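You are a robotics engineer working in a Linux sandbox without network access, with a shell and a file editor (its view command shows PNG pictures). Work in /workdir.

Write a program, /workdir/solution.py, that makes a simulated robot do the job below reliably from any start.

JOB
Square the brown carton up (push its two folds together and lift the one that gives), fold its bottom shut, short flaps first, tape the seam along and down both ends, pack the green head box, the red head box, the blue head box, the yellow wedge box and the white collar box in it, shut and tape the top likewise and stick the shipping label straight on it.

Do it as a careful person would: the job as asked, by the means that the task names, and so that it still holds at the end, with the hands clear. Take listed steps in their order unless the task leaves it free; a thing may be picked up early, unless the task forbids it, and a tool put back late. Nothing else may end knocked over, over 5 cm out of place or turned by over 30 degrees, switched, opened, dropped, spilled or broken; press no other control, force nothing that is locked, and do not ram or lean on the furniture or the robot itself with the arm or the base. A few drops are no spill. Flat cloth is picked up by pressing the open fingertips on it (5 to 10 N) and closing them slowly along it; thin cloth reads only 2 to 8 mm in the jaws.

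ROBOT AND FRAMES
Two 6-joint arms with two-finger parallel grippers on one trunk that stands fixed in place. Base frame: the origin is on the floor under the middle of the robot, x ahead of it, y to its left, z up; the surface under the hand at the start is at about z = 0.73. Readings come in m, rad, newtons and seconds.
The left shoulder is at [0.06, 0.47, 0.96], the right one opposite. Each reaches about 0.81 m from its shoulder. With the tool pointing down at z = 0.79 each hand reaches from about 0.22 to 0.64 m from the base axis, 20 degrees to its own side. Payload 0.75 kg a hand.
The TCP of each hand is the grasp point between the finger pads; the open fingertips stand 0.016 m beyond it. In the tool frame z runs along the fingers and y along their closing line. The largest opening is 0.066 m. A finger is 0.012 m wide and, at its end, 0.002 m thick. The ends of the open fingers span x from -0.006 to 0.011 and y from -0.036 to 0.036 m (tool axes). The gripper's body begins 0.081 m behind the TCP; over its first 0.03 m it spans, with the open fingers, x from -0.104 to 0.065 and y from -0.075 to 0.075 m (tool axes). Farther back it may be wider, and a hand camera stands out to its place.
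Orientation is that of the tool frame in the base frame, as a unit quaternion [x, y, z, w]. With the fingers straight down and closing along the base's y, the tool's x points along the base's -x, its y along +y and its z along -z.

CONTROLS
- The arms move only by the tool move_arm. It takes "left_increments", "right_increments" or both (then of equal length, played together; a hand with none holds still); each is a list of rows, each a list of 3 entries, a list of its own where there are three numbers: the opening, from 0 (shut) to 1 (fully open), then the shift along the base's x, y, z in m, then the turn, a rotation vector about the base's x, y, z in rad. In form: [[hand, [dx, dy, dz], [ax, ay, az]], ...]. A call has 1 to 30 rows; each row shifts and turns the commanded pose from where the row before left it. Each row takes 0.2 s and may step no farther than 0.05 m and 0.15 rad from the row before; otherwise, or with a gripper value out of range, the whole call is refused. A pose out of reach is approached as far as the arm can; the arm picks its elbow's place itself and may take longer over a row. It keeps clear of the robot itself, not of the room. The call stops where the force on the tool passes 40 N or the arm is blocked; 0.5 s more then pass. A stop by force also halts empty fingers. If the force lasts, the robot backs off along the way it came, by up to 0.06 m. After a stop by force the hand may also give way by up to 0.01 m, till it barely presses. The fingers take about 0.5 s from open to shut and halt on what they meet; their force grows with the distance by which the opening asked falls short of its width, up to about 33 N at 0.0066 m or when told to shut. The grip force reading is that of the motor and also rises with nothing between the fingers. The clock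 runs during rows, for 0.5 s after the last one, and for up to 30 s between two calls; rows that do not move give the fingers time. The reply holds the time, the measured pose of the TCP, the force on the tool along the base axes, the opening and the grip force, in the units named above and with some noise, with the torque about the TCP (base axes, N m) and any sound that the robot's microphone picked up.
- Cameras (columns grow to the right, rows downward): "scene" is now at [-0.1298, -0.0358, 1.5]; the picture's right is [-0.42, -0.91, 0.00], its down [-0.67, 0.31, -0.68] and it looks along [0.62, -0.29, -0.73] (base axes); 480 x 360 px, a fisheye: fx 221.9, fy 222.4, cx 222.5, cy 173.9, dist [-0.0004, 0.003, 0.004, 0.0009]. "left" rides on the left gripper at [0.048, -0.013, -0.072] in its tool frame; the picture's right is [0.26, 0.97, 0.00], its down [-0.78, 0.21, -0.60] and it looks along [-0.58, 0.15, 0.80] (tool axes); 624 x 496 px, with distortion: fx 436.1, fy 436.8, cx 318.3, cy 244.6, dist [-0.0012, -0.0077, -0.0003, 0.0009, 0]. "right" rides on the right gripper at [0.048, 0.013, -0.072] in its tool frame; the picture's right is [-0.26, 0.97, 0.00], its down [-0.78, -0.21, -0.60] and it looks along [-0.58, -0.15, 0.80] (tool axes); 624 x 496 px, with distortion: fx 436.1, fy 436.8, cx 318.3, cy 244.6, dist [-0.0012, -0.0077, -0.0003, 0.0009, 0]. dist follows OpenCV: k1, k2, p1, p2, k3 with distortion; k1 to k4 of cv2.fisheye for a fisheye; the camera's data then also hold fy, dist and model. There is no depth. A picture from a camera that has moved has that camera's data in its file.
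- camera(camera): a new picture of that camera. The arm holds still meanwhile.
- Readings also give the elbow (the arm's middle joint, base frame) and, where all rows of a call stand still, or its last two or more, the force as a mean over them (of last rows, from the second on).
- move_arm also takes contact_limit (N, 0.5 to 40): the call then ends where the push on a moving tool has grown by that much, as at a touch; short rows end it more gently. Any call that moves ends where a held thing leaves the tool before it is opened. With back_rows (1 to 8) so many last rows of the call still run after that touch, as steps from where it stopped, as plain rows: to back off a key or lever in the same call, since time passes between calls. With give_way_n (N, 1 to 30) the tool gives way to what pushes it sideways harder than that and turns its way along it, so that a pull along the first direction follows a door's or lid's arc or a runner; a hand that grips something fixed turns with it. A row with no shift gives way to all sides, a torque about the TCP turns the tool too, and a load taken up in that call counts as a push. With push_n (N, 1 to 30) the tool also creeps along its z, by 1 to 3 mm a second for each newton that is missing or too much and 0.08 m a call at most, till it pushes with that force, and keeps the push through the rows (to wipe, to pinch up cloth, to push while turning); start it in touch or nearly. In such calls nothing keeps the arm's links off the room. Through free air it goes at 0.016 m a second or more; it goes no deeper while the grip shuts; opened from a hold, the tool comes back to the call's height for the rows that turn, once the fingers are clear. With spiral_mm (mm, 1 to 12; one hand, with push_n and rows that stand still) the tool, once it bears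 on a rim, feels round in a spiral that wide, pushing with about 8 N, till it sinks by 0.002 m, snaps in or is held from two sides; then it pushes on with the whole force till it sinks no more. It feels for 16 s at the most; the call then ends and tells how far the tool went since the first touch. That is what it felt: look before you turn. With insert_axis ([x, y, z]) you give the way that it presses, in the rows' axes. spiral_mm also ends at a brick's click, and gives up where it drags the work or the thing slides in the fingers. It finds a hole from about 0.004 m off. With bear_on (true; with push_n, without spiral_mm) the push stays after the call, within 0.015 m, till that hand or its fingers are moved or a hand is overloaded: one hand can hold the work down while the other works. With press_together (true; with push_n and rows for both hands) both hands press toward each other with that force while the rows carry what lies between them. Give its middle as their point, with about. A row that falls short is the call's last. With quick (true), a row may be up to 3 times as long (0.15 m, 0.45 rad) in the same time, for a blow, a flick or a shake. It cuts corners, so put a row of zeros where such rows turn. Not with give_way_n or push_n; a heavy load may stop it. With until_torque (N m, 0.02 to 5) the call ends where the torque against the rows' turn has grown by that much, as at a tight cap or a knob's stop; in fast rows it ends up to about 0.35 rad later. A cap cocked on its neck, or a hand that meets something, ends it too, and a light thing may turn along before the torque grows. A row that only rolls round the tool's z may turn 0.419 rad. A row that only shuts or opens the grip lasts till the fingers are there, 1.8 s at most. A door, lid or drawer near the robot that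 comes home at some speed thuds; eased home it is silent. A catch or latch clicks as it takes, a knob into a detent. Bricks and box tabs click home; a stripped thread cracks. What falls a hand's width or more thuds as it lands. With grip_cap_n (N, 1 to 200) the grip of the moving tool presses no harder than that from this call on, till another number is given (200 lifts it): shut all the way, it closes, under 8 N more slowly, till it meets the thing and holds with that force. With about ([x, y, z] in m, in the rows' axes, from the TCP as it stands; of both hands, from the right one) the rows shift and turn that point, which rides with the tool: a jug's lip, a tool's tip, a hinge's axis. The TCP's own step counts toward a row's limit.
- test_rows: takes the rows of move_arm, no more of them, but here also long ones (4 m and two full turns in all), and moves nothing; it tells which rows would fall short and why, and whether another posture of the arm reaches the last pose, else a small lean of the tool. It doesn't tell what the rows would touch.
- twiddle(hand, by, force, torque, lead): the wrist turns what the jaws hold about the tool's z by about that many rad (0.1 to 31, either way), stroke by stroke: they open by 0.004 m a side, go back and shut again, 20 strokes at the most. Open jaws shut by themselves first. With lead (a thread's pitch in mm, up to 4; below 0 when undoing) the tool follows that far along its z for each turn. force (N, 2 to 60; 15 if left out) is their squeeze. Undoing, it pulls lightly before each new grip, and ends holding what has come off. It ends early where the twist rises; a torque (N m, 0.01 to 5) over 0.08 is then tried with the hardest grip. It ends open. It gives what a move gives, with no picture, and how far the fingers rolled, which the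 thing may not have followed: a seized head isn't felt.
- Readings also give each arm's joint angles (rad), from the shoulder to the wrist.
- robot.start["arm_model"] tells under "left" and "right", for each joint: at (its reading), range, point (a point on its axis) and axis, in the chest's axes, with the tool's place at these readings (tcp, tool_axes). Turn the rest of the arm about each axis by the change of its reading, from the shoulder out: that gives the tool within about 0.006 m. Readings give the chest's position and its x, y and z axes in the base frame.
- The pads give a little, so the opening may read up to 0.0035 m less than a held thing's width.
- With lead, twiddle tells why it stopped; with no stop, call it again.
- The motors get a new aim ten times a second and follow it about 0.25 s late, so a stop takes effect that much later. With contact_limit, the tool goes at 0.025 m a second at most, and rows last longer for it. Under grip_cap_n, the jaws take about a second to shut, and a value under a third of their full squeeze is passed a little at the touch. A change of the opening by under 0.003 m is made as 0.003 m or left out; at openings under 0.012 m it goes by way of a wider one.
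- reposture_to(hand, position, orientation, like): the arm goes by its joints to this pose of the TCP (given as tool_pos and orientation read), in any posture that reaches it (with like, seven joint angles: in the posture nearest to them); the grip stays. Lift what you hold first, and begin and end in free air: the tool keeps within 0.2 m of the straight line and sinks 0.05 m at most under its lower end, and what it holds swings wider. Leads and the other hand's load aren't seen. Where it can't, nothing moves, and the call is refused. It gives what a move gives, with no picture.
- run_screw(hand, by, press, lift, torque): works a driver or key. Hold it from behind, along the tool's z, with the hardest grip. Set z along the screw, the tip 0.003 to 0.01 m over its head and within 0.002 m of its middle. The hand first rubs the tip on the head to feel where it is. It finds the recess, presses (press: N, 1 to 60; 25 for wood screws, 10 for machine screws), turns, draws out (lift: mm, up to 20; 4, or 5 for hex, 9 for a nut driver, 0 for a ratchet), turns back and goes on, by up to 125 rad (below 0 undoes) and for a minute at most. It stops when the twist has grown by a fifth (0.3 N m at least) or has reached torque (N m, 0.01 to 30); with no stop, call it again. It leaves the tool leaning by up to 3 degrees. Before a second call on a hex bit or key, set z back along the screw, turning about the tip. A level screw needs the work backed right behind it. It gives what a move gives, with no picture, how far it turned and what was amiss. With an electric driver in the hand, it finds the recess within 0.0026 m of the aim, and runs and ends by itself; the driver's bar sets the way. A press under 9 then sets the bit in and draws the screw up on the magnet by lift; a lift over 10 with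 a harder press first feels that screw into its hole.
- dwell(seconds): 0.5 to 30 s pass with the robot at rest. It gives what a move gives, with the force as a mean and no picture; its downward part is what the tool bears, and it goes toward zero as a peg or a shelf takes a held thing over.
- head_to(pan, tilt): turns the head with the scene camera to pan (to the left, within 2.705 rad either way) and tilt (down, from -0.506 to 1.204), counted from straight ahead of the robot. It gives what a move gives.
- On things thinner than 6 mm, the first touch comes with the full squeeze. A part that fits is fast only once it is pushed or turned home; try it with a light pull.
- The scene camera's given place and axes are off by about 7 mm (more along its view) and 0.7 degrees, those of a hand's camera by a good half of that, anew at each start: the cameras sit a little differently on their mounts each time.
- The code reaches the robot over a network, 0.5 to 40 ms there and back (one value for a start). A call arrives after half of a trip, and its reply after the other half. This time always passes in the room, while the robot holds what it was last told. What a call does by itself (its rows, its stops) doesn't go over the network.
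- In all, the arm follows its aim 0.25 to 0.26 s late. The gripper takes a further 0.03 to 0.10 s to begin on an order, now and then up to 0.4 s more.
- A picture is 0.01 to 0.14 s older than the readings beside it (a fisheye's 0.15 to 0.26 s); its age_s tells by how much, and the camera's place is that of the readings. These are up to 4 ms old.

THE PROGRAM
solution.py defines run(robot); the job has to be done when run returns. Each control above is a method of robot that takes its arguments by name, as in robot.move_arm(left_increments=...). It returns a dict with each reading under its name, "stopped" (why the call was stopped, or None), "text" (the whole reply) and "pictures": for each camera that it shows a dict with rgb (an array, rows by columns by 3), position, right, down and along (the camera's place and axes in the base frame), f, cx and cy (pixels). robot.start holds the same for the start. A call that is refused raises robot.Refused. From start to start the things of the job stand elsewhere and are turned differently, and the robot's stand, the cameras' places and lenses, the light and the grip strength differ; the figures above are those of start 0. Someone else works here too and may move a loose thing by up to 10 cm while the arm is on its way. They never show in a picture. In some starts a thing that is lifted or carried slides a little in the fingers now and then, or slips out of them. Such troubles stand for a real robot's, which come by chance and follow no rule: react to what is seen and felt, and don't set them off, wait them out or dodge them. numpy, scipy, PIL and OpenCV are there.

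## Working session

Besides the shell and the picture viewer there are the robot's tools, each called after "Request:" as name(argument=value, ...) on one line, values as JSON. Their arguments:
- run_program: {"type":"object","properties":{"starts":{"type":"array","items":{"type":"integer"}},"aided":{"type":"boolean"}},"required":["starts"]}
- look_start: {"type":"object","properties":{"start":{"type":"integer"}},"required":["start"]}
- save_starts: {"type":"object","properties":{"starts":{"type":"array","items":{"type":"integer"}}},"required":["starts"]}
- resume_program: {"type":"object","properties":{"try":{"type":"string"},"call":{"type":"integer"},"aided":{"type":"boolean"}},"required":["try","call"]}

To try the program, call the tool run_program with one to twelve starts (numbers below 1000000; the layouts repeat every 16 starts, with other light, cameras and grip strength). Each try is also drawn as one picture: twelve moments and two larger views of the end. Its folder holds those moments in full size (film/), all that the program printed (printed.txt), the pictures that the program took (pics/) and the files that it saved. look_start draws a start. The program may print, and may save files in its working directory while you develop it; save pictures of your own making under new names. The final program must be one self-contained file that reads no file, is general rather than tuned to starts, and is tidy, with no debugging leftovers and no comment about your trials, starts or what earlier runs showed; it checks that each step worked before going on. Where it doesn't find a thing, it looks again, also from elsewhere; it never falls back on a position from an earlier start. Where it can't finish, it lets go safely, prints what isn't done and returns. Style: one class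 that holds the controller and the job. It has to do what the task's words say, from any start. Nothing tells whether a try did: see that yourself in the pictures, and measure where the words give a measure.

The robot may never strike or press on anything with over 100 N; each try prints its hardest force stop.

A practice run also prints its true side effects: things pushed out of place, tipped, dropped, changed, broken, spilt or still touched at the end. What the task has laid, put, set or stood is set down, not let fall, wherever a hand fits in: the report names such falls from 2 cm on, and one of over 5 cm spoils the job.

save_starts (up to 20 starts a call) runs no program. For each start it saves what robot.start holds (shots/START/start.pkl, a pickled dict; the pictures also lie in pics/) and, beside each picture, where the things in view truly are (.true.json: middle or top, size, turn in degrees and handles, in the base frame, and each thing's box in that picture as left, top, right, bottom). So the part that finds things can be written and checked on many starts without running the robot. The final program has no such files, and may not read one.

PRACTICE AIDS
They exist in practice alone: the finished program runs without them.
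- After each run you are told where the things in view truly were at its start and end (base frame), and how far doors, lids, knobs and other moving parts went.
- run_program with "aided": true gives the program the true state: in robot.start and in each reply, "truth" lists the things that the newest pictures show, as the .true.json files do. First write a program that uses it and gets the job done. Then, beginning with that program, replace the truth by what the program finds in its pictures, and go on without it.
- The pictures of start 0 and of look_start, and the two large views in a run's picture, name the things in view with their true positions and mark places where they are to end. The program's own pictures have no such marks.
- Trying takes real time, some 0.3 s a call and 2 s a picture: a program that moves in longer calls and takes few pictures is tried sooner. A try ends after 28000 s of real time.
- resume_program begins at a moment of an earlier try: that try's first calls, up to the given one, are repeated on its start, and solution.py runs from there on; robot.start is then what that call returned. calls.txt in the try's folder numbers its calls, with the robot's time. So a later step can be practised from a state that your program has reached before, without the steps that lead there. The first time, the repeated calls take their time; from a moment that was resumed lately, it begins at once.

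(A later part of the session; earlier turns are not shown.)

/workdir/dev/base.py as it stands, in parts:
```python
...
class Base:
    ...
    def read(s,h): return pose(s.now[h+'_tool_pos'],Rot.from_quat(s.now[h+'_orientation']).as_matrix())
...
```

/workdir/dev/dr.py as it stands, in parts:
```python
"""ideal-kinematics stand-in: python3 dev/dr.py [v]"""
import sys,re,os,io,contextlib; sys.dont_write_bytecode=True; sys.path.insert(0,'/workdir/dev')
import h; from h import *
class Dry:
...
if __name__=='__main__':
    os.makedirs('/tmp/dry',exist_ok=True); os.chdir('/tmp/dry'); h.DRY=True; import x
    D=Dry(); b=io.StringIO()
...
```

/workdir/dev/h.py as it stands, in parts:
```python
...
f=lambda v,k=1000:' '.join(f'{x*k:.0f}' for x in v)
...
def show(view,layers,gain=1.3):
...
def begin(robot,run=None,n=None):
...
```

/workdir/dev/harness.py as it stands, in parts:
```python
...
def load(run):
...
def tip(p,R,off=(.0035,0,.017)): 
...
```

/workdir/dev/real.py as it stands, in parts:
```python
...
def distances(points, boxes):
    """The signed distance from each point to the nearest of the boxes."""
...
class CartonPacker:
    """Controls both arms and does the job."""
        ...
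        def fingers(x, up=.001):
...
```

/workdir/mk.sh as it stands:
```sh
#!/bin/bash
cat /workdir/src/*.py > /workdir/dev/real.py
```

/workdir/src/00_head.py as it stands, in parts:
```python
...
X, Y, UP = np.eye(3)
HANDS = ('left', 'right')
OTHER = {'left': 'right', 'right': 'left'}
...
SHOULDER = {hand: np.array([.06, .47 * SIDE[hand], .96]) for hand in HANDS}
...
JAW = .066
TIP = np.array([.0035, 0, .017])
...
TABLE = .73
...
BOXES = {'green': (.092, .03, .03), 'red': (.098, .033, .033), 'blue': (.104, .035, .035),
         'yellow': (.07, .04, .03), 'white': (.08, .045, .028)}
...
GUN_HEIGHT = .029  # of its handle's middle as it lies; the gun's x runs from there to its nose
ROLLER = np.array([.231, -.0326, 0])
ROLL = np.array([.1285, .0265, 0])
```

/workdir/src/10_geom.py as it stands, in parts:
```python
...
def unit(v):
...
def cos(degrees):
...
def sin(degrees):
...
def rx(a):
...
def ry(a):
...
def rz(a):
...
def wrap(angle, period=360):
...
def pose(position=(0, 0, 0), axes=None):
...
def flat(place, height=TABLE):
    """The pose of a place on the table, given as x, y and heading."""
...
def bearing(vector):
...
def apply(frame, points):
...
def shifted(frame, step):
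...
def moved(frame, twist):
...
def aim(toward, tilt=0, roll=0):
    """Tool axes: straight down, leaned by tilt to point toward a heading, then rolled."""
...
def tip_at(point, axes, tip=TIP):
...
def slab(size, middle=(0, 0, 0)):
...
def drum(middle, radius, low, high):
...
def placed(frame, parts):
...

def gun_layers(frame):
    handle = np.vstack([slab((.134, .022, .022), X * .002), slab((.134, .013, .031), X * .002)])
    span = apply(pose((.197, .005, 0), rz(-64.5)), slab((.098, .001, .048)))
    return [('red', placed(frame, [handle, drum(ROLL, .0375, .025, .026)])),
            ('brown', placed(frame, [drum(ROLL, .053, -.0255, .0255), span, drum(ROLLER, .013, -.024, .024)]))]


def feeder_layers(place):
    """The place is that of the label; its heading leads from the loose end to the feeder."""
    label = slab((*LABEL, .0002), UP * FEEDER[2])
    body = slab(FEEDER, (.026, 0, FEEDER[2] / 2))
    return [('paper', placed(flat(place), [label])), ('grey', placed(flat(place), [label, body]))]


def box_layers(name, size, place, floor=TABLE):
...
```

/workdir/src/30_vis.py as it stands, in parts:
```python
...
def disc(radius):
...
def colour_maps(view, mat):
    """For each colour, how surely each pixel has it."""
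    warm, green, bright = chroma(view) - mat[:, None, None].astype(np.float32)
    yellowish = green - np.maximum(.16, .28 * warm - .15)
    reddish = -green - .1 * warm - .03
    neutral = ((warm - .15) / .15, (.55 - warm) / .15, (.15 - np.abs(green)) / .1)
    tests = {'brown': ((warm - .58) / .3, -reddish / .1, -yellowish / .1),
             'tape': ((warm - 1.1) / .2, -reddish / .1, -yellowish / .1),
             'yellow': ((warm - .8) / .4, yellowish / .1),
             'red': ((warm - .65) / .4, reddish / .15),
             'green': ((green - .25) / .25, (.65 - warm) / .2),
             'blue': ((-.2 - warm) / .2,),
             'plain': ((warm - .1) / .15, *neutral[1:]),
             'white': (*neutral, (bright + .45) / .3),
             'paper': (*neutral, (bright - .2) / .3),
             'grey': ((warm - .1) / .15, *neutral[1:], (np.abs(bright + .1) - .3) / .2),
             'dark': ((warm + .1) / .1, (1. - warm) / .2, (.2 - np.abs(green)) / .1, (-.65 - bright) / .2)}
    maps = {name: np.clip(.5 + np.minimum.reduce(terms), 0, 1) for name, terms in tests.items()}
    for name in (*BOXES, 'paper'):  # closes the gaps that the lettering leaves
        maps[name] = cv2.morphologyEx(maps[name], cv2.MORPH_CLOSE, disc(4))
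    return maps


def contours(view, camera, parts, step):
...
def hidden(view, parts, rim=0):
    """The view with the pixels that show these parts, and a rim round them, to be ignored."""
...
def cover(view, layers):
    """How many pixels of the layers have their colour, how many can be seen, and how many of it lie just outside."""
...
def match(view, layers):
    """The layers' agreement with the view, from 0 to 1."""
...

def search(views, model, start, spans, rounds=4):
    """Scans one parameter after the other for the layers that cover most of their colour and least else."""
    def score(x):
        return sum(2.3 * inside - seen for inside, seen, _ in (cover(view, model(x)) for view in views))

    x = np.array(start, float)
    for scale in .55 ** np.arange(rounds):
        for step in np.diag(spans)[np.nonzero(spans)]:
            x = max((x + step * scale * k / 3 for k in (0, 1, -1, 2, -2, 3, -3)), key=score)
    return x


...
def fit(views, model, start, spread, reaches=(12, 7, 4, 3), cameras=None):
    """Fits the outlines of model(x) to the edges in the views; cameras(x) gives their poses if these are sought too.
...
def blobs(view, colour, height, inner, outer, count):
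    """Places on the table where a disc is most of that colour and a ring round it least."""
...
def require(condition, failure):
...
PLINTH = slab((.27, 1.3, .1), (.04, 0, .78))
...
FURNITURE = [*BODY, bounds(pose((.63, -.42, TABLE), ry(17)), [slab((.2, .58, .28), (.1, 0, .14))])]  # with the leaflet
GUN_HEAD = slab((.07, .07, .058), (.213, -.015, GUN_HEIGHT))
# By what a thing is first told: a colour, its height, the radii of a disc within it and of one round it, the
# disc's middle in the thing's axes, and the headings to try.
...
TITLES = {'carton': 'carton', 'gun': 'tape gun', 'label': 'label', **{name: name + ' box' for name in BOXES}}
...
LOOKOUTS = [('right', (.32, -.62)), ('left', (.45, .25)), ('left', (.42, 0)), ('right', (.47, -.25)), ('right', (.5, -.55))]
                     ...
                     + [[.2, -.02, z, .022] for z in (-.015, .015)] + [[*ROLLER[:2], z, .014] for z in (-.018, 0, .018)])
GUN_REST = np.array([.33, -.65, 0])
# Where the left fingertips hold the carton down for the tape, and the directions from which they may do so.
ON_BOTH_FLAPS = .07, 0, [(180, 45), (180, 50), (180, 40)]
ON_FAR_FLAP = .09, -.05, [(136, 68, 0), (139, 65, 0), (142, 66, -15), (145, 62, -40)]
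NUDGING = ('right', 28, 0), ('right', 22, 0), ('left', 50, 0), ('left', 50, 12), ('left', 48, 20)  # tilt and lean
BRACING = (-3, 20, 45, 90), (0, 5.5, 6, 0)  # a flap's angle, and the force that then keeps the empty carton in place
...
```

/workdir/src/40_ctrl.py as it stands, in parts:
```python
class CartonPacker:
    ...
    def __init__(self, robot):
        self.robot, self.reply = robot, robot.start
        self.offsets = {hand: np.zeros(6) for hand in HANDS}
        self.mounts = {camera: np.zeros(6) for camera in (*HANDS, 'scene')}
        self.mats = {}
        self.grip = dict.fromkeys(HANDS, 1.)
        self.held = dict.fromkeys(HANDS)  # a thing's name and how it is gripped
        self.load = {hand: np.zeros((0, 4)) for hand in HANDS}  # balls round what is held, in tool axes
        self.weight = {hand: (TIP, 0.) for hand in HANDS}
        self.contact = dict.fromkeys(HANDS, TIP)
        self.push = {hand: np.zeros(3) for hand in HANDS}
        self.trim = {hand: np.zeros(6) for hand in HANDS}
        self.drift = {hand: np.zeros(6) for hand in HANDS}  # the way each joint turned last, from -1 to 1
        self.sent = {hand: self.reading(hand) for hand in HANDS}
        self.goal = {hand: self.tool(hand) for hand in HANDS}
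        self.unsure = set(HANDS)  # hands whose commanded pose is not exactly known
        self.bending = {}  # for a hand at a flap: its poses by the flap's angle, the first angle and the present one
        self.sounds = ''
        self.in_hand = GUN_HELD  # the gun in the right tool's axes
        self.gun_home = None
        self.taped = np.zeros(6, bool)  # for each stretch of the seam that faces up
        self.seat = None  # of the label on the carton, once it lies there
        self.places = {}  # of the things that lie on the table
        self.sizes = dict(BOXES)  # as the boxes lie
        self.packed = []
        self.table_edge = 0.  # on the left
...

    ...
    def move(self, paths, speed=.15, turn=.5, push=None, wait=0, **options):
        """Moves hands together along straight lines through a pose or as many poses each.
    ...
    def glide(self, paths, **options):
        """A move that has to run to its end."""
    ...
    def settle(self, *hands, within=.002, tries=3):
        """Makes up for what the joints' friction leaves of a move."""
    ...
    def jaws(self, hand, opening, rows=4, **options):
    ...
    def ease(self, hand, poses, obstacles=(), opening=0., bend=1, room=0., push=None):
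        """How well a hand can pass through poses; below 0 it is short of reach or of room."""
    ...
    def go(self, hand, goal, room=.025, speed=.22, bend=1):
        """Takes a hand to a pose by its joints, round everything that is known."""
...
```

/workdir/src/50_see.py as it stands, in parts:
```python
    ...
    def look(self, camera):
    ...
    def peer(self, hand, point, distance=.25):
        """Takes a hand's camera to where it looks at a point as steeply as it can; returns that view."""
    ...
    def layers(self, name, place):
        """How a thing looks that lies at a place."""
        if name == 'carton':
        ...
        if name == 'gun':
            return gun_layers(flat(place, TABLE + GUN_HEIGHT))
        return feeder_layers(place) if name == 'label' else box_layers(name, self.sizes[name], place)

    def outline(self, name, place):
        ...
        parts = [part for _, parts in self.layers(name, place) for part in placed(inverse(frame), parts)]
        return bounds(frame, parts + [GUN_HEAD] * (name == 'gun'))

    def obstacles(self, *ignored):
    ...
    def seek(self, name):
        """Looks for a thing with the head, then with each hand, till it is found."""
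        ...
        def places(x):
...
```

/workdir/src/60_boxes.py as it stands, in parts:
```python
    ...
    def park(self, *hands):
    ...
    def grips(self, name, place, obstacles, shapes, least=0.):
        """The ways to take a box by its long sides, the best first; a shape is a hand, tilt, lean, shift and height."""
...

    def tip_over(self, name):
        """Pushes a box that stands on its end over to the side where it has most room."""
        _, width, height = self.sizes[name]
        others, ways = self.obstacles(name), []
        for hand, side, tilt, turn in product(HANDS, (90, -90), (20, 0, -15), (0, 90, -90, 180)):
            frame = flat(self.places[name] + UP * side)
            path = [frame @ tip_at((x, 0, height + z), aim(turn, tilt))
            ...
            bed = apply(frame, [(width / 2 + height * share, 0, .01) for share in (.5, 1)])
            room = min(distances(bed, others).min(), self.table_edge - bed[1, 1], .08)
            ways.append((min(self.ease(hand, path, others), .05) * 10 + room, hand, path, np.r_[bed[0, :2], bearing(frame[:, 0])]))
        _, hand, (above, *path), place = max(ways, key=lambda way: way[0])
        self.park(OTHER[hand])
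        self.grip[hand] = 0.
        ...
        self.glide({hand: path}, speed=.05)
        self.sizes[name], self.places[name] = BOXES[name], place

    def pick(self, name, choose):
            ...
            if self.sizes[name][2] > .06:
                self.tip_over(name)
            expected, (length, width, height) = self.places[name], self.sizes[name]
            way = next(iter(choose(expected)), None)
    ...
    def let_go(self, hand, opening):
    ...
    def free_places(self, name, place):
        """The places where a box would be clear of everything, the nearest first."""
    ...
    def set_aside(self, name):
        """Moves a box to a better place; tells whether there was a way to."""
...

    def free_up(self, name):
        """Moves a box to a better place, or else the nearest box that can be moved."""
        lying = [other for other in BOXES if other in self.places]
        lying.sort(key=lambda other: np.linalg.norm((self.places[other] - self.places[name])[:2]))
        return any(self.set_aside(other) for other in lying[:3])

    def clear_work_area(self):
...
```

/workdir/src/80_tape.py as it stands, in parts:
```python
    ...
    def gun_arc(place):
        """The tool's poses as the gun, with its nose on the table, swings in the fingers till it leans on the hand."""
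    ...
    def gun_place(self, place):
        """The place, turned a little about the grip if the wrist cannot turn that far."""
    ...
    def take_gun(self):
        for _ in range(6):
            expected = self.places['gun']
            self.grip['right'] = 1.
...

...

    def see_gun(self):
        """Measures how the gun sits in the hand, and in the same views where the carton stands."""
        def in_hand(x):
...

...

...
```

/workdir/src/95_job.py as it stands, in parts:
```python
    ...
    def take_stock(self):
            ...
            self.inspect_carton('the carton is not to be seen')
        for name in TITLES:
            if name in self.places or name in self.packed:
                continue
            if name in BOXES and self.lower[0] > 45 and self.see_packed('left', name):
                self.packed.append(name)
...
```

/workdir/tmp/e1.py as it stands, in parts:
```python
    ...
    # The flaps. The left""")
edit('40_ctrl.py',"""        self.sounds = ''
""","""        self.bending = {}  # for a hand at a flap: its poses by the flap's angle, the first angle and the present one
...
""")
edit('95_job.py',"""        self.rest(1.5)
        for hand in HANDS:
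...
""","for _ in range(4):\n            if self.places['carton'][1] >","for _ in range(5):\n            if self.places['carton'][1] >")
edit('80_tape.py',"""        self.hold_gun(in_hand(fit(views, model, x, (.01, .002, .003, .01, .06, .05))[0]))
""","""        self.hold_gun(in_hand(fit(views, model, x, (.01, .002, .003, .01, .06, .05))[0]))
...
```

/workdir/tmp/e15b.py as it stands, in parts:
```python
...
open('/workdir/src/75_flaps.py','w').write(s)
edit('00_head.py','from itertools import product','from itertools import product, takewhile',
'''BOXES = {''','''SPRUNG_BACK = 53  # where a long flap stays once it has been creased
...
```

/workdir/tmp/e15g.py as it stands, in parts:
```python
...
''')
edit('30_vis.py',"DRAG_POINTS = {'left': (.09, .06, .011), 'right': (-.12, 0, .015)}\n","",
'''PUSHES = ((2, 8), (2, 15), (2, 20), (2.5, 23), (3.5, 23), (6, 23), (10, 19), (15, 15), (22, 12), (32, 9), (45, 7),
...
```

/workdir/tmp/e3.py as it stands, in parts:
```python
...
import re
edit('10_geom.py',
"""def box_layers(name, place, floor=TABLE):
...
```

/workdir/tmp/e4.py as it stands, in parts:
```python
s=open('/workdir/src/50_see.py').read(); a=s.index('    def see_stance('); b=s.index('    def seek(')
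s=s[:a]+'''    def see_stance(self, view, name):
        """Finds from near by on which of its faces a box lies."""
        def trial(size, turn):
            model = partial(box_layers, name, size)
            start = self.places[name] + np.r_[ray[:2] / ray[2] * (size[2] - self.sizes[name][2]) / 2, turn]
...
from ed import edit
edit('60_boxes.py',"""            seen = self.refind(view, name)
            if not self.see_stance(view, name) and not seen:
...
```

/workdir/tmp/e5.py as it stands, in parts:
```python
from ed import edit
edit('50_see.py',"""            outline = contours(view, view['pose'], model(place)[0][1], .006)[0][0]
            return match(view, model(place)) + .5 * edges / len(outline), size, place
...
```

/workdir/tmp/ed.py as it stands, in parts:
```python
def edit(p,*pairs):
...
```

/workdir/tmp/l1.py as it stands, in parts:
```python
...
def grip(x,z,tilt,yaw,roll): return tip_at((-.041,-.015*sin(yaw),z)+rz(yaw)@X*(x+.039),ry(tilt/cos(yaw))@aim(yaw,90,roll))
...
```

View /workdir/tmp/a.png

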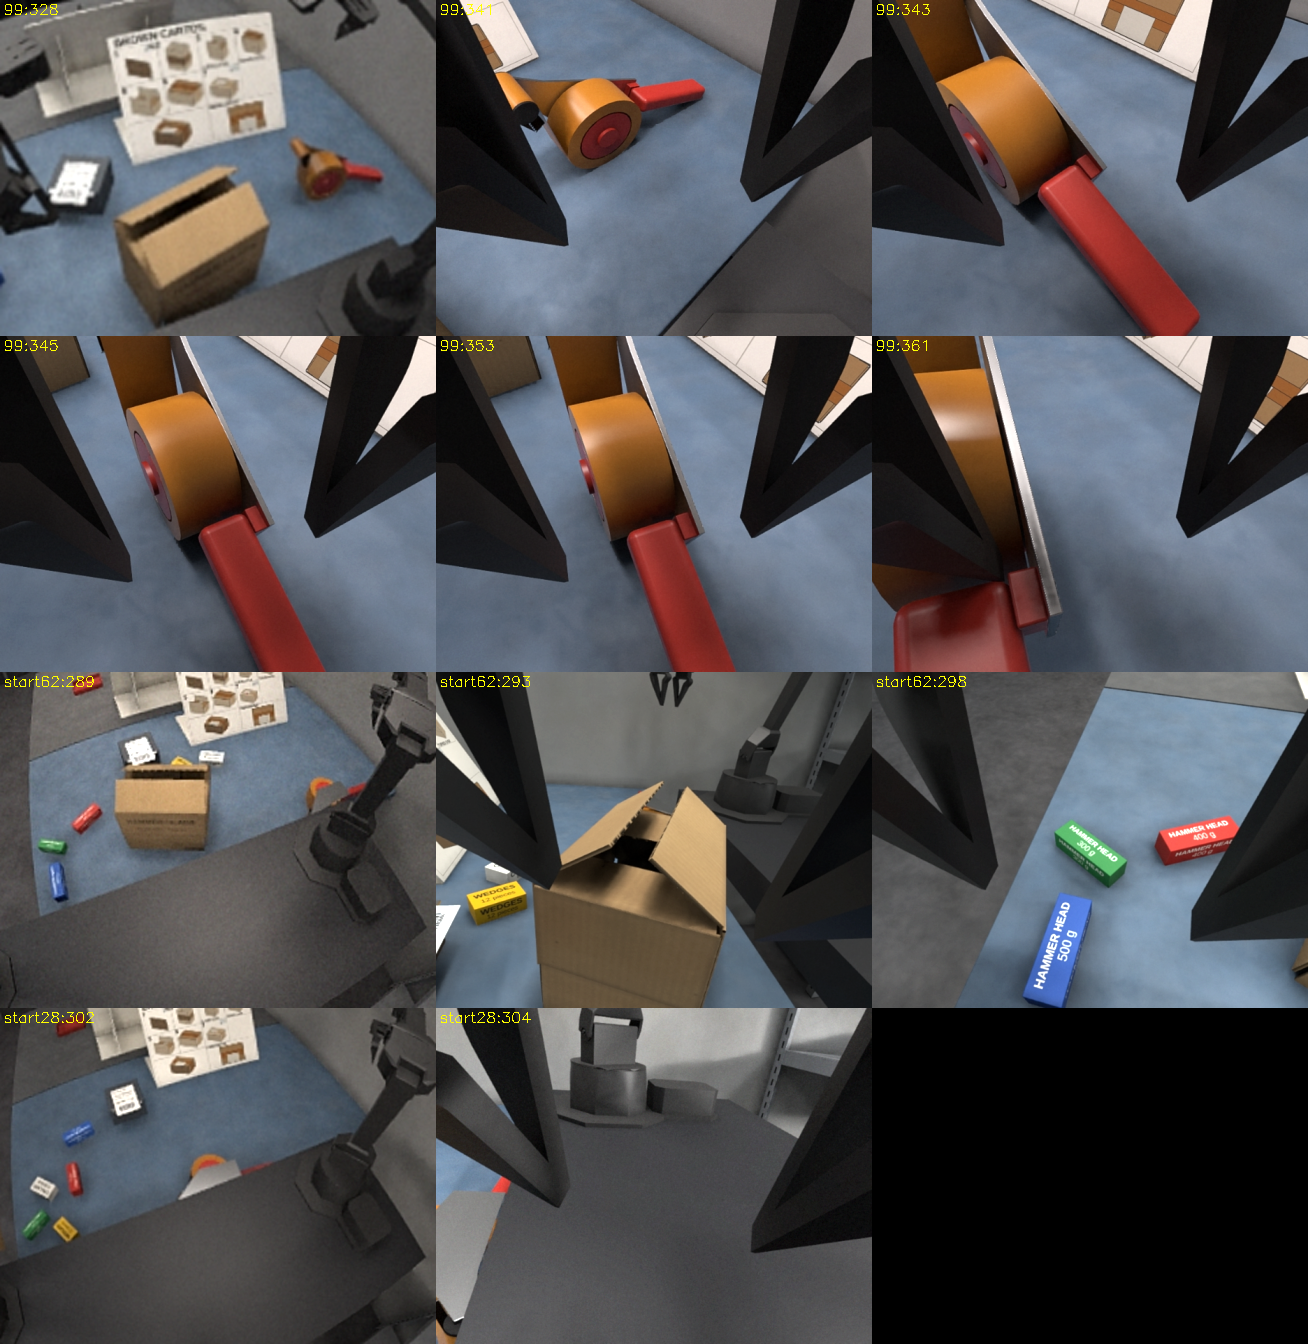

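```bash
cd /workdir/tmp; python3 - <<'E'
from ed import edit
edit('10_geom.py', '''def gun_layers(frame):
    handle = np.vstack([slab((.134, .022, .022), X * .002), slab((.134, .013, .031), X * .002)])
    span = apply(pose((.197, .005, 0), rz(-64.5)), slab((.098, .001, .048)))
    return [('red', placed(frame, [handle, drum(ROLL, .0375, .025, .026)])),
            ('brown', placed(frame, [drum(ROLL, .053, -.0255, .0255), span, drum(ROLLER, .013, -.024, .024)]))]
''', '''def gun_layers(frame):
    handle = np.vstack([slab((.134, .022, .022), X * .002), slab((.134, .013, .031), X * .002)])
    span = apply(pose((.197, .005, 0), rz(-64.5)), slab((.098, .001, .048)))
    return [('red', placed(frame, [handle, drum(ROLL, .0375, .025, .026)])),
            ('brown', placed(frame, [drum(ROLL, .053, -.0255, .0255), span, drum(ROLLER, .013, -.024, .024)]))]


def fallen_gun_layers(stance, place):
    """The gun's handle and its whole outline, which look alike from every side."""
    frame = flat(place) @ STANCES[stance]
    (_, (handle, _)), (_, tape) = gun_layers(frame)
    plate = apply(frame, [(x, y, z) for x, y in GUN_PLATE for z in (-.029, -.027)])
    return [('red', [handle]), ('gun', [handle, plate, *tape])]
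''')
edit('00_head.py', '''ROLL = np.array([.1285, .0265, 0])
''', '''ROLL = np.array([.1285, .0265, 0])
GUN_PLATE = (.055, -.012), (.055, .012), (.135, .04), (.24, -.02), (.235, -.045)
''')
edit('30_vis.py', '''        maps[name] = cv2.morphologyEx(maps[name], cv2.MORPH_CLOSE, disc(4))
    return maps
''', '''        maps[name] = cv2.morphologyEx(maps[name], cv2.MORPH_CLOSE, disc(4))
    maps['gun'] = np.minimum(maps['red'] + maps['brown'] + maps['plain'], 1)
    return maps
''', '''GUN_HEAD = slab((.07, .07, .058), (.213, -.015, GUN_HEIGHT))
''', '''GUN_HEAD = slab((.07, .07, .058), (.213, -.015, 0))
# How the gun can come to rest, by what it lies on.
STANCES = {'plate': pose(UP * GUN_HEIGHT), 'face': pose(UP * .021, ry(-4) @ rx(180)),
           'roll': pose(UP * .033, ry(-20.4) @ rx(-90)), 'roller': pose(UP * .019, ry(-6.7) @ rx(90))}
''')
edit('40_ctrl.py', '''        self.gun_home = None
''', '''        self.gun_home, self.stance = None, 'plate'
''')
edit('50_see.py', "gun_layers(flat(place, TABLE + GUN_HEIGHT))", "gun_layers(flat(place) @ STANCES[self.stance])",
"parts + [GUN_HEAD] * (name == 'gun'))", "parts + placed(STANCES[self.stance], [GUN_HEAD] * (name == 'gun')))")
edit('60_boxes.py', '''    def tip_over(self, name):
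        """Pushes a box that stands on its end over to the side where it has most room."""
        _, width, height = self.sizes[name]
        others, ways = self.obstacles(name), []
''', '''    def tip_over(self, name, place, width, height, liking=0.):
        """Pushes a tall thing over to the side that has most room, with a liking for its left; returns where it falls."""
        others, ways = self.obstacles(name), []
''', "frame = flat(self.places[name] + UP * side)", "frame = flat(place + UP * side)",
"self.table_edge - bed[1, 1], .08)\n", "self.table_edge - bed[1, 1], .08) + liking * side / 90\n",
"""            ways.append((min(self.ease(hand, path, others), .05) * 10 + room, hand, path, np.r_[bed[0, :2], bearing(frame[:, 0])]))
        _, hand, (above, *path), place = max(ways, key=lambda way: way[0])
""", """            ease = min(self.ease(hand, path, others), .05)
            ways.append((10 * ease + room, hand, path, np.r_[bed[0, :2], place[2] + side]))
        _, hand, (above, *path), fallen = max(ways, key=lambda way: way[0])
""", """        self.sizes[name], self.places[name] = BOXES[name], place
""", """        return fallen
""", """                self.tip_over(name)
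""", """                self.places[name] = self.tip_over(name, self.places[name], *self.sizes[name][1:])
                self.sizes[name] = BOXES[name]
""", '''    def free_up(self, name):
        """Moves a box to a better place, or else the nearest box that can be moved."""
        lying = [other for other in BOXES if other in self.places]
        lying.sort(key=lambda other: np.linalg.norm((self.places[other] - self.places[name])[:2]))
        return any(self.set_aside(other) for other in lying[:3])
''', '''    def ways_to_drag(self, name):
        """The hands and their poses that draw a box, by a fingertip on its top, to places where it can be gripped."""
        place, (length, width, height), others = self.places[name], self.sizes[name], self.obstacles(name)
        spares, shapes = self.free_places(name, place), list(product(HANDS, (20, 35), [0], [0], [.026]))
        for spare in spares[np.abs(wrap(spares[:, 2] - place[2], 180)) <= 15][:80]:
            pull = (spare - place) * [1, 1, 0]
            swept = [apply(flat(place), slab((length, width, 0), UP * .01)) + pull * share for share in (.2, .4, .6, .8)]
            if distances(np.vstack(swept), others).min() < 0 or not self.grips(name, spare, others, shapes, .1):
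                continue
            for tilt, hand in product((15, 30, 45, 55), HANDS):
                on = tip_at([*(place[:2] - unit(pull)[:2] * width / 5), TABLE + height],
                            aim(bearing(place - SHOULDER[hand]), tilt))
                path = [shifted(on, UP * .03), on, shifted(on, pull)]
                if self.ease(hand, path, others, push=-UP * 9) > 0:
                    yield hand, path, place + pull

    def drag(self, name):
        """Draws a box to where it can be gripped; tells whether there was a way to."""
        for hand, (above, on, end), spare in self.ways_to_drag(name):
            self.park(OTHER[hand])
            self.grip[hand] = 0.
            self.go(hand, above)
            self.settle(hand)
            self.glide({hand: on}, speed=.04, push={hand: -UP * 9})
            REP('on')
            self.glide({hand: end}, speed=.05, push={hand: 5 * unit((end - on)[:3, 3]) - UP * 9})
            REP('dragged')
            self.glide({hand: shifted(end, UP * .05)}, speed=.08)
            self.places[name] = spare
            self.seek(name)
            return True
        return False

    def free_up(self, name):
        """Moves a box to a better place, or else the nearest box that can be moved, or else drags it."""
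        lying = [other for other in BOXES if other in self.places]
        lying.sort(key=lambda other: np.linalg.norm((self.places[other] - self.places[name])[:2]))
        if min(np.hypot(*(self.places[name] - SHOULDER[hand])[:2]) for hand in HANDS) > .64:
            lying = [name]
        return any(self.set_aside(other) for other in lying[:3]) or self.drag(name)
''')
edit('80_tape.py', '''    def see_gun(self):
''', '''    def spot_fallen_gun(self, view):
        """Seeks the gun by its handle, in every stance; tells whether it was seen."""
        things = [part for name, place in self.places.items() if name != 'gun'
                  for _, parts in self.layers(name, place) for part in parts]
        view, found = hidden(view, [PLINTH, *things], 3), []
        for blob, stance in product(blobs(view, 'red', TABLE + .03, .008, .025, 3), STANCES):
            model = partial(fallen_gun_layers, stance)
            trials = [np.r_[blob - rz(heading)[:2, 0] * x, heading] for heading in range(0, 360, 12) for x in (-.05, 0, .05)]
            place = search([view], model, max(trials, key=lambda trial: worth([view], model(trial))), (.02, .02, 8))
            found.append((worth([view], model(place)), stance, fit([view], model, place, (.01, .01, 5))[0]))
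        print('#fallen', view['camera'], [(round(w), s, (p * [1e3, 1e3, 1]).round().tolist(), round(match(view, fallen_gun_layers(s, p)), 2)) for w, s, p in sorted(found, key=lambda item: -item[0])[:4]])
        _, stance, place = max(found, key=lambda item: item[0], default=(0, None, None))
        if not found or match(view, fallen_gun_layers(stance, place)) < .6:
            return False
        self.stance, self.places['gun'] = stance, place
        return True

    def find_fallen_gun(self):
        for hand, point in [(None, None), *LOOKOUTS]:
            self.park(*[other for other in HANDS if other != hand])
            if self.spot_fallen_gun(self.peer(hand, np.r_[point, TABLE], .4) if hand else self.look('scene')):
                middle = apply(flat(self.places['gun']), (.06, 0, GUN_HEIGHT))
                if self.spot_fallen_gun(self.peer('right' if middle[1] < 0 else 'left', middle, .36)):
                    return
        raise RuntimeError('the tape gun is not to be seen')

    def gun_at_hand(self, place):
        return self.ease('right', self.gun_arc(self.gun_place(place)), self.obstacles('gun'), .046) > 0

    def ways_to_shift_gun(self):
        """The paths by which the tool raises the gun by its handle's end till it hangs, and lays it on its plate."""
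        def arc(place, toward, tilt, lean=0):
            return [flat(place) @ pose((.245 - r * cos(a), 0, r * sin(a)), rx(lean * (a < 20)) @ aim(toward, tilt))
                    for r, a in [*product([.298], (4.6, 15, 30, 45, 60, 75, 90)), (.325, 90)]]

        def free(spare):
            spine = apply(flat(spare), [(x, 0, .02) for x in (-.04, .05, .14, .22)])
            return distances(spine, others).min() > .09 and spine[:, 1].min() > -.76 and self.gun_at_hand(spare)

        place, others, over = self.places['gun'], self.obstacles('gun'), 180 * (self.stance == 'face')
        nose = apply(flat(place), X * .245)
        spares = sorted(filter(free, np.mgrid[.27:.55:.05, -.75:-.4:.05, -180:180:30].reshape(3, -1).T),
                        key=lambda spare: np.linalg.norm(apply(flat(spare), X * .245) - nose))
        for lean, tilt, toward in product((0, 15, -15, 28, -28), (0, 20), (0, 180)):
            up = arc(place, toward, tilt, lean)
            up.insert(0, shifted(up[0], up[0][:3, 2] * -.06))
            if self.ease('right', up[:3], others, .04) < 0:
                continue
            for spare, more in product(spares, (0, 360, -360)):
                down, turn = arc(spare, toward + over, tilt)[::-1], wrap(spare[2] + over - place[2]) + more
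                across = [pose(up[-1][:3, 3] + (down[0] - up[-1])[:3, 3] * share, rz(turn * share) @ up[-1][:3, :3])
                          for share in np.linspace(0, 1, 9)[1:-1]]
                room = distances(np.array([frame[:3, 3] - UP * .3 for frame in (up[-1], *across)]), others)
                if room.min() >= min(room[0], .08) and self.ease('right', up + across + down, others, .022) > 0:
                    yield spare, up + across + down

    def shift_gun(self):
        """Lays the gun on its plate in a free place; on the way it swings between the fingers."""
        way = next(self.ways_to_shift_gun(), None)
        require(way, 'the tape gun lies out of reach')
        spare, (above, grasp, *path) = way
        print('#shift', spare, grasp[:3, 2].round(2))
        self.park('left')
        self.grip['right'] = .04 / JAW
        self.go('right', above)
        self.settle('right', tries=2)
        self.glide({'right': grasp}, speed=.06)
        self.settle('right')
        self.jaws('right', 0, rows=6, grip_cap_n=14)
        REP('handle')
        if self.width('right') > .017:
            self.weight['right'] = TIP, 3.
            self.move({'right': path}, speed=.1)
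            self.stance, self.places['gun'] = 'plate', spare
        REP('shifted')
        self.let_go('right', .05)
        self.glide({'right': shifted(self.goal['right'], UP * .07)}, grip_cap_n=200)

    def recover_gun(self):
        """Finds the gun after a fall, and brings it to lie on its plate where it can be taken."""
        for _ in range(5):
            self.find_fallen_gun()
            place = self.places['gun']
            if self.stance in ('roll', 'roller'):
                frame = flat(place) @ STANCES[self.stance]
                x, y, z = apply(frame, ROLL)
                self.tip_over('gun', np.r_[x, y, place[2]], .06, z + .05 - TABLE, .03 * STANCES[self.stance][1, 2] * -1)
            elif self.stance == 'face' or not self.gun_at_hand(place):
                self.shift_gun()
            else:
                return
        raise RuntimeError('the tape gun cannot be laid right')

    def see_gun(self):
''')
edit('30_vis.py', '''def search(views, model, start, spans, rounds=4):
    """Scans one parameter after the other for the layers that cover most of their colour and least else."""
    def score(x):
        return sum(2.3 * inside - seen for inside, seen, _ in (cover(view, model(x)) for view in views))

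    x = np.array(start, float)
''', '''def worth(views, layers):
    """A score that is highest for the layers that cover most of their colour and least else."""
    return sum(2.3 * inside - seen for inside, seen, _ in (cover(view, layers) for view in views))


def search(views, model, start, spans, rounds=4):
    """Scans one parameter after the other for the layers that are worth most."""
    x = np.array(start, float)
''', "(0, 1, -1, 2, -2, 3, -3)), key=score)", "(0, 1, -1, 2, -2, 3, -3)), key=lambda x: worth(views, model(x)))")
edit('95_job.py', '''        for name in TITLES:
            if name in self.places or name in self.packed:
                continue
''', '''        if self.gun_home is not None and ('gun' not in self.places or self.stance != 'plate'):
            self.recover_gun()
        for name in TITLES:
            if name in self.places or name in self.packed:
                continue
''')
E
cd ..; ./mk.sh; ls runs/098_start62/*.pkl runs/096_start28/*.pkl | tr '\n' ' '; grep -n -E "^==|stopped|heard" runs/098_start62/printed.txt | tail -8; sed -n 276,290p runs/098_start62/calls.txt | tr '\n' '|'; sed -n 283,296p runs/101_start99/calls.txt | tr '\n' '|'
```

```text
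runs/096_start28/log.pkl runs/096_start28/state_113.pkl runs/096_start28/state_134.pkl runs/096_start28/state_143.pkl runs/096_start28/state_182.pkl runs/096_start28/state_204.pkl runs/096_start28/state_213.pkl runs/096_start28/state_242.pkl runs/096_start28/state_252.pkl runs/096_start28/state_29.pkl runs/096_start28/state_83.pkl runs/096_start28/state_84.pkl runs/098_start62/log.pkl runs/098_start62/state_123.pkl runs/098_start62/state_124.pkl runs/098_start62/state_151.pkl runs/098_start62/state_171.pkl runs/098_start62/state_181.pkl runs/098_start62/state_251.pkl runs/098_start62/state_261.pkl runs/098_start62/state_269.pkl runs/098_start62/state_29.pkl 50:== step 2 squaring the carton @171 t=304.0 real=467
55:== step 3 standing it on its top @181 t=323.8 real=498
86:== step 4 folding the bottom shut @251 t=435.5 real=689
91:== at taping @261 t=455.8 real=722
95:== gun @269 t=473.0 real=751
98:   [279] stopped: stopped in row 6 (right hand): the held thing left the tool; the commanded pose is now the measured one
99:Trouble with taping the bottom: a move was cut short (stopped in row 6 (right hand): the held thing left the tool; the commanded pose is now the measured one)
101:   [280] stopped: stopped in row 1 (right hand): the held thing left the tool; the commanded pose is now the measured one
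276 488.9 s move_arm|277 489.7 s move_arm|278 492.0 s move_arm|279 494.6 s move_arm|280 495.3 s move_arm|281 496.9 s move_arm|282 499.2 s move_arm|283 499.2 s camera|284 500.4 s reposture_to|285 505.8 s move_arm|286 506.6 s reposture_to|287 513.1 s move_arm|288 514.8 s move_arm|289 514.9 s camera|290 515.3 s camera|283 478.6 s move_arm|284 479.4 s move_arm|285 480.9 s move_arm|286 483.9 s move_arm|287 486.6 s move_arm|288 488.2 s move_arm|289 489.1 s move_arm|290 492.7 s move_arm|291 494.7 s dwell|292 496.2 s move_arm|293 498.6 s move_arm|294 500.9 s move_arm|295 501.0 s camera|296 502.1 s reposture_to|
```

```bash
cd /workdir; sed -i 's/\.03 \* STANCES\[self.stance\]\[1, 2\] \* -1/-.03 * STANCES[self.stance][1, 2]/' src/80_tape.py; ./mk.sh; cat > tmp/fg.py <<'E'
import sys; sys.dont_write_bytecode=True; sys.path.insert(0,'/workdir/dev')
import h; from h import *
class Fake:
    def __init__(s,r): s.start=r
    def camera(s,camera): return s.start
def views(run,sn,ns):
    L={c[0]:c for c in load(run)}; S=pickle.load(open(f'/workdir/runs/{run}/state_{sn}.pkl','rb'))
    for n in ns:
        J=CartonPacker(Fake(S['reply'])); J.__dict__.update(S); J.robot=Fake(L[n][3])
        J.reply=[L[k][3] for k in sorted(L) if k<n and 'left_tool_pos' in L[k][3]][-1]
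        yield n,J,J.look(L[n][2]['camera']),{t['name']:t for t in L[n][3].get('truth',[])}.get('red tape gun')
if __name__=='__main__':
    o=[]
    for a in sys.argv[1:]:
        run,sn,ns=a.split(':')
        for n,J,v,t in views(run,sn,map(int,ns.split(','))):
            t0=time.time(); ok=J.spot_fallen_gun(v); print(n,ok,round(time.time()-t0,1),t and (f(t['handles'][0]),t['yaw'],t['tilt']))
            im=show(v,fallen_gun_layers(J.stance,J.places['gun']) if ok else [])
            o.append(cv2.resize(im[100:580,250:874] if v['camera']=='scene' else im[:480],(624,480)))
    o+=[o[0]*0]*(len(o)%2); cv2.imwrite('/workdir/tmp/a.png',np.vstack([np.hstack(o[i:i+2]) for i in range(0,len(o),2)]))
E
python3 tmp/fg.py 098_start62:269:289 096_start28:252:302
python3 - <<'E'
import sys; sys.dont_write_bytecode=True; sys.path.insert(0,'/workdir/dev')
import h; from h import *
import dr
os.makedirs('/tmp/dry',exist_ok=True); os.chdir('/tmp/dry'); h.DRY=True
for st,place in [('face',(.235,-.742,92)),('face',(.21,-.327,86)),('face',(.4,-.6,0)),('face',(.5,-.6,180)),('plate',(.21,-.6,80)),('face',(.45,-.45,-100))]:
    D=dr.Dry(); R,J,mark,rep=begin(D,'098_start62',261); J.stance=st; J.places['gun']=np.array(place); real.REP=lambda *a:0
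    if place[1]>-.4: J.places['carton']=np.array([.33,0,98])
    t0=time.time()
    try: print(J.gun_at_hand(J.places['gun'])); J.shift_gun()
    except BaseException as e: print('ERR',repr(e)[:200])
    print(st,place,J.places['gun'],round(time.time()-t0,1),D.worst)
E
```

```text
#fallen scene [(4190, 'plate', [186.0, -749.0, 199.0], np.float32(0.69)), (4173, 'plate', [185.0, -766.0, 192.0], np.float32(0.68)), (3972, 'roller', [191.0, -753.0, 189.0], np.float32(0.68)), (3972, 'roller', [192.0, -753.0, 189.0], np.float32(0.68))]
289 True 2.9 ('235 -742 751', 92.0, 176)
#fallen scene [(525, 'roller', [215.0, -292.0, 97.0], np.float32(0.69)), (508, 'face', [216.0, -329.0, 86.0], np.float32(0.72)), (473, 'roll', [217.0, -296.0, 109.0], np.float32(0.73)), (473, 'face', [202.0, -273.0, 108.0], np.float32(0.7))]
302 True 2.1 None
True
#shift [  0.47  -0.6  150.  ] [-0.  0. -1.]
   [262] heard rip
   [263] heard rip
   [264] heard rip
   [265] heard rip
   [266] heard rip
   [267] heard rip
   [268] heard rip
   [269] heard rip
   [270] heard rip
   [271] heard rip
   [272] heard rip
face (0.235, -0.742, 92) [  0.47  -0.6  150.  ] 0.9 {('shift_gun:1891/park:1109/go:864', 'left'): (np.float64(0.05), array([ 34.,  13., 113.,  -5.,  -9.,  20.])), ('shift_gun:1891/park:1109/go:869', 'left'): (np.float64(0.09), array([ 32.,  12., 113.,  -4.,  11.,  19.]))}
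False
ERR RuntimeError('the tape gun lies out of reach')
face (0.21, -0.327, 86) [ 0.21  -0.327 86.   ] 1.0 {}
True
ERR RuntimeError('the tape gun lies out of reach')
face (0.4, -0.6, 0) [ 0.4 -0.6  0. ] 7.8 {}
True
#shift [  0.47  -0.7  150.  ] [-0.  0. -1.]
   [262] heard rip
   [263] heard rip
   [264] heard rip
   [265] heard rip
   [266] heard rip
   [267] heard rip
   [268] heard rip
   [269] heard rip
   [270] heard rip
   [271] heard rip
   [272] heard rip
   [273] heard rip
face (0.5, -0.6, 180) [  0.47  -0.7  150.  ] 0.9 {('shift_gun:1891/park:1109/go:864', 'left'): (np.float64(0.05), array([ 34.,  13., 113.,  -5.,  -9.,  20.])), ('shift_gun:1891/park:1109/go:869', 'left'): (np.float64(0.09), array([ 32.,  12., 113.,  -4.,  11.,  19.]))}
False
#shift [  0.42  -0.65 120.  ] [ 0.06  0.34 -0.94]
   [262] heard rip
   [263] heard rip
   [264] heard rip
   [265] heard rip
   [266] heard rip
   [267] heard rip
   [268] heard rip
   [269] heard rip
   [270] heard rip
   [271] heard rip
plate (0.21, -0.6, 80) [  0.42  -0.65 120.  ] 0.9 {('shift_gun:1891/park:1109/go:864', 'left'): (np.float64(0.05), array([ 34.,  13., 113.,  -5.,  -9.,  20.])), ('shift_gun:1891/park:1109/go:869', 'left'): (np.float64(0.09), array([ 32.,  12., 113.,  -4.,  11.,  19.]))}
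True
#shift [  0.42  -0.5  -90.  ] [-0. -0. -1.]
   [262] heard rip
   [263] heard rip
   [264] heard rip
   [265] heard rip
   [266] heard rip
   [267] heard rip
   [268] heard rip
   [269] heard rip
   [270] heard rip
   [271] heard rip
   [272] heard rip
   [273] heard rip
face (0.45, -0.45, -100) [  0.42  -0.5  -90.  ] 1.0 {('shift_gun:1891/park:1109/go:864', 'left'): (np.float64(0.05), array([ 34.,  13., 113.,  -5.,  -9.,  20.])), ('shift_gun:1891/park:1109/go:869', 'left'): (np.float64(0.09), array([ 32.,  12., 113.,  -4.,  11.,  19.]))}
```

View /workdir/tmp/a.png

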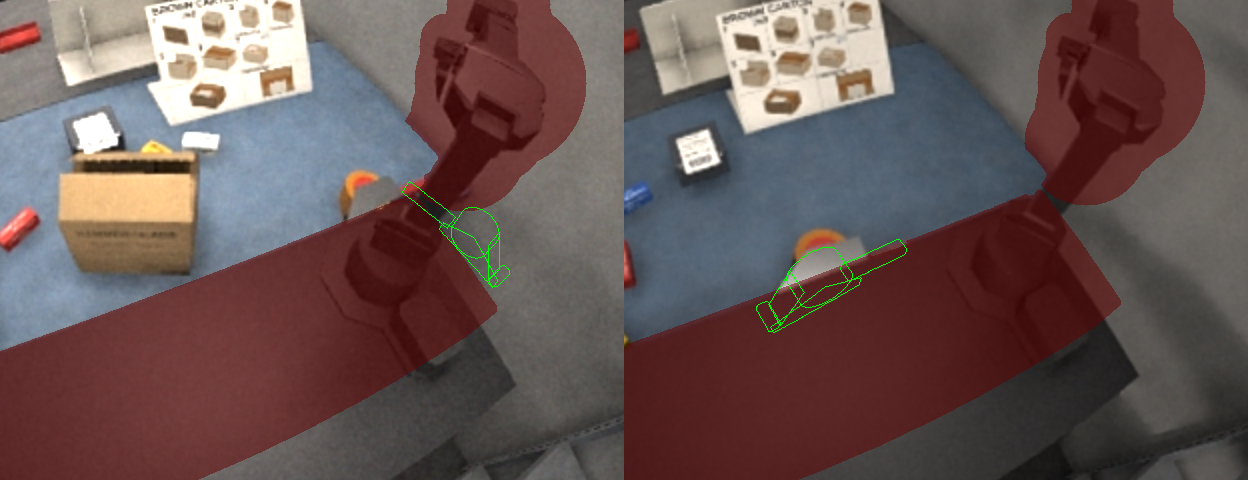

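```bash
cd /workdir/tmp; python3 - <<'E'
from ed import edit
edit('10_geom.py', '''    """The gun's handle and its whole outline, which look alike from every side."""
    frame = flat(place) @ STANCES[stance]
    (_, (handle, _)), (_, tape) = gun_layers(frame)
    plate = apply(frame, [(x, y, z) for x, y in GUN_PLATE for z in (-.029, -.027)])
    return [('red', [handle]), ('gun', [handle, plate, *tape])]
''', '''    """The gun's handle and the outline of its red and brown parts; from behind, its plate hides most of these."""
    (_, (handle, _)), (_, tape) = gun_layers(pose())
    if stance == 'face':
        tape = [tape[0][tape[0][:, 1] > .035]]
    frame = flat(place) @ STANCES[stance]
    return [('red', placed(frame, [handle])), ('gun', placed(frame, [handle, *tape]))]
''')
edit('00_head.py', '''GUN_PLATE = (.055, -.012), (.055, .012), (.135, .04), (.24, -.02), (.235, -.045)
''', '')
edit('30_vis.py', "maps['red'] + maps['brown'] + maps['plain']", "maps['red'] + maps['brown']")
s=open('/workdir/src/60_boxes.py').read(); a=s.index('    def ways_to_drag'); b=s.index('    def free_up')
s=s[:a]+'''    def drag(self, name, top, pull):
        """Draws a thing over the table by a fingertip on its top; tells whether a hand could."""
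        for tilt, hand in product((15, 30, 45, 55, -20), HANDS):
            on = tip_at(top, aim(bearing(top - SHOULDER[hand]), tilt))
            above, end = shifted(on, UP * .03), shifted(on, pull)
            if self.ease(hand, [above, on, end], self.obstacles(name), push=-UP * 9) > 0:
                self.park(OTHER[hand])
                self.grip[hand] = 0.
                self.go(hand, above)
                self.settle(hand)
                self.glide({hand: on}, speed=.04, push={hand: -UP * 9})
                REP('on')
                self.glide({hand: end}, speed=.05, push={hand: 5 * unit(pull) - UP * 9})
                REP('dragged')
                self.glide({hand: shifted(end, UP * .05)}, speed=.08)
                self.places[name] = self.places[name] + pull
                return True
        return False

    def draw_in(self, name):
        """Drags a box to the nearest place where it can be gripped; tells whether there was a way to."""
        place, (length, width, height), others = self.places[name], self.sizes[name], self.obstacles(name)
        spares, shapes = self.free_places(name, place), list(product(HANDS, (20, 35), [0], [0], [.026]))
        for spare in spares[np.abs(wrap(spares[:, 2] - place[2], 180)) <= 15][:80]:
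            pull = (spare - place) * [1, 1, 0]
            swept = [apply(flat(place), slab((length, width, 0), UP * .01)) + pull * share for share in (.2, .4, .6, .8)]
            if (np.linalg.norm(pull) > .03 and distances(np.vstack(swept), others).min() > 0
                    and self.grips(name, spare, others, shapes, .1)
                    and self.drag(name, apply(flat(place), UP * height) - unit(pull) * width / 5, pull)):
                self.seek(name)
                return True
        return False

'''+s[b:].replace('or self.drag(name)','or self.draw_in(name)')
open('/workdir/src/60_boxes.py','w').write(s)
edit('80_tape.py', '''        def arc(place, toward, tilt, lean=0):
            return [flat(place) @ pose((.245 - r * cos(a), 0, r * sin(a)), rx(lean * (a < 20)) @ aim(toward, tilt))
                    for r, a in [*product([.298], (4.6, 15, 30, 45, 60, 75, 90)), (.325, 90)]]
''', '''        def course(place, points, toward, tilt, lean=0):
            return [flat(place) @ pose((x, 0, z), rx(lean * (z < .11)) @ aim(toward, tilt)) for x, z in points]
''', '''            up = arc(place, toward, tilt, lean)
''', '''            up = course(place, RAISING, toward, tilt, lean)
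''', '''                down, turn = arc(spare, toward + over, tilt)[::-1], wrap(spare[2] + over - place[2]) + more
''', '''                down, turn = course(spare, LOWERING, toward + over, tilt), wrap(spare[2] + over - place[2]) + more
''', '''        nose = apply(flat(place), X * .245)
''', '', '''key=lambda spare: np.linalg.norm(apply(flat(spare), X * .245) - nose))''', '''key=lambda spare: np.linalg.norm(apply(flat(spare), X * .27) - apply(flat(place), X * .1)))''',
'''    def shift_gun(self):
        """Lays the gun on its plate in a free place; on the way it swings between the fingers."""
        way = next(self.ways_to_shift_gun(), None)
        require(way, 'the tape gun lies out of reach')
        spare, (above, grasp, *path) = way
''', '''    def drag_gun(self):
        """Drags the gun toward where it has more room."""
        def merit(pull):
            room = distances(spine + pull, self.obstacles('gun')).min()
            return min(room, .09) - .2 * np.hypot(*(spine[1] + pull - SHOULDER['right'] - X * .35)[:2])

        spine = apply(flat(self.places['gun']), [(x, 0, .02) for x in (-.06, .09, .22)])
        top = apply(flat(self.places['gun']) @ STANCES[self.stance], (.105, .02, 0)) + UP * .027
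        pull = max((rz(heading)[:, 0] * .08 for heading in range(0, 360, 20)), key=merit)
        require(self.drag('gun', top, pull), 'the tape gun lies out of reach')

    def shift_gun(self, spare, path):
        """Lays the gun on its plate in a free place; on the way it swings between the fingers."""
        above, grasp, *path = path
''', '''            elif self.stance == 'face' or not self.gun_at_hand(place):
                self.shift_gun()
            else:
                return
''', '''            elif self.stance == 'plate' and self.gun_at_hand(place):
                return
            elif way := next(self.ways_to_shift_gun(), None):
                self.shift_gun(*way)
            else:
                self.drag_gun()
''', "        for _ in range(5):\n            self.find_fallen_gun()", "        for _ in range(6):\n            self.find_fallen_gun()")
edit('30_vis.py', '''GUN_REST = np.array([.33, -.65, 0])
''', '''GUN_REST = np.array([.33, -.65, 0])
# The way of the handle's end, along the lying gun and upward, as the gun is raised to hang and is laid down again.
RAISING = (-.052, .023), (-.045, .1), (-.03, .25), (.03, .288), (.11, .298), (.11, .325)
LOWERING = (.28, .325), (.28, .298), (.2, .296), (.13, .278), (.07, .245), (.02, .2), (-.02, .14), (-.052, .027)
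''')
E
cd ..; ./mk.sh; python3 tmp/fg.py 098_start62:269:289 096_start28:252:302
cat > tmp/sg.py <<'E'
import sys; sys.dont_write_bytecode=True; sys.path.insert(0,'/workdir/dev')
import h; from h import *
import dr
os.makedirs('/tmp/dry',exist_ok=True); os.chdir('/tmp/dry'); h.DRY=True
for st,place in [('face',(.235,-.742,92)),('face',(.21,-.327,86)),('face',(.4,-.6,0)),('face',(.5,-.6,180)),('plate',(.21,-.6,80)),('face',(.45,-.45,-100)),('roll',(.45,-.65,120)),('face',(.5,-.3,-100)),('face',(.3,-.45,-60)),('face',(.55,-.7,100))]:
    D=dr.Dry(); R,J,mark,rep=begin(D,'098_start62',261); J.stance=st; J.places['gun']=np.array(place); real.REP=lambda t:print(t,end=' '); D.state['heard']=''
    for k in 'yellow','white': del J.places[k]
    if place[0]<.22: J.places['carton']=np.array([.33,0,98])
    t0=time.time(); J.find_fallen_gun=lambda:0; tip=J.tip_over
    def tip_over(*a): print('tip',tip(*a)); J.stance='plate'
    J.tip_over=tip_over
    try: J.recover_gun()
    except BaseException as e: print('ERR',repr(e)[:200])
    print(st,place,J.places['gun'],round(time.time()-t0,1),{k:v for k,v in D.worst.items() if k[1]=='right'})
E
python3 tmp/sg.py
```

```text
#fallen scene [(942, 'face', [239.0, -738.0, 92.0], np.float32(0.62)), (939, 'face', [239.0, -738.0, 92.0], np.float32(0.62)), (558, 'roll', [229.0, -786.0, 256.0], np.float32(0.81)), (557, 'plate', [231.0, -782.0, 264.0], np.float32(0.81))]
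289 True 3.5 ('235 -742 751', 92.0, 176)
#fallen scene [(132, 'face', [209.0, -342.0, 84.0], np.float32(0.69)), (132, 'roll', [214.0, -295.0, 241.0], np.float32(0.69)), (132, 'roll', [205.0, -334.0, 70.0], np.float32(0.69)), (132, 'face', [240.0, -295.0, 62.0], np.float32(0.69))]
302 True 2.5 None
#shift [   0.47   -0.5  -150.  ] [-0.  0. -1.]
handle shifted face (0.235, -0.742, 92) [   0.47   -0.5  -150.  ] 1.5 {}
ERR AttributeError("'str' object has no attribute 'items'")
face (0.21, -0.327, 86) [ 0.21  -0.327 86.   ] 1.7 {}
#shift [ 0.27 -0.7  30.  ] [ 0.  0. -1.]
handle shifted face (0.4, -0.6, 0) [ 0.27 -0.7  30.  ] 1.1 {}
#shift [   0.52   -0.45 -120.  ] [-0.  0. -1.]
handle shifted face (0.5, -0.6, 180) [   0.52   -0.45 -120.  ] 1.2 {}
#shift [  0.42  -0.7  120.  ] [ 0.06  0.34 -0.94]
#gap -72 197 ['shift_gun:1901', 'park:1112']
handle shifted plate (0.21, -0.6, 80) [  0.42  -0.7  120.  ] 1.9 {}
#shift [ 0.27 -0.7  30.  ] [-0. -0. -1.]
handle shifted face (0.45, -0.45, -100) [ 0.27 -0.7  30.  ] 1.1 {}
#gap -38 27 ['recover_gun:1925', 'tip_over:1185']
tip [ 0.456 -0.497 30.   ]
roll (0.45, -0.65, 120) [  0.45  -0.65 120.  ] 0.3 {}
#shift [ 0.47 -0.65 90.  ] [-0. -0. -1.]
handle shifted face (0.5, -0.3, -100) [ 0.47 -0.65 90.  ] 1.2 {}
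ERR AttributeError("'str' object has no attribute 'items'")
face (0.3, -0.45, -60) [  0.3   -0.45 -60.  ] 0.8 {}
#shift [ 0.27 -0.7  30.  ] [ 0.06 -0.34 -0.94]
#gap 37 -5 ['recover_gun:1929', 'shift_gun:1903']
handle shifted face (0.55, -0.7, 100) [ 0.27 -0.7  30.  ] 1.9 {}
```

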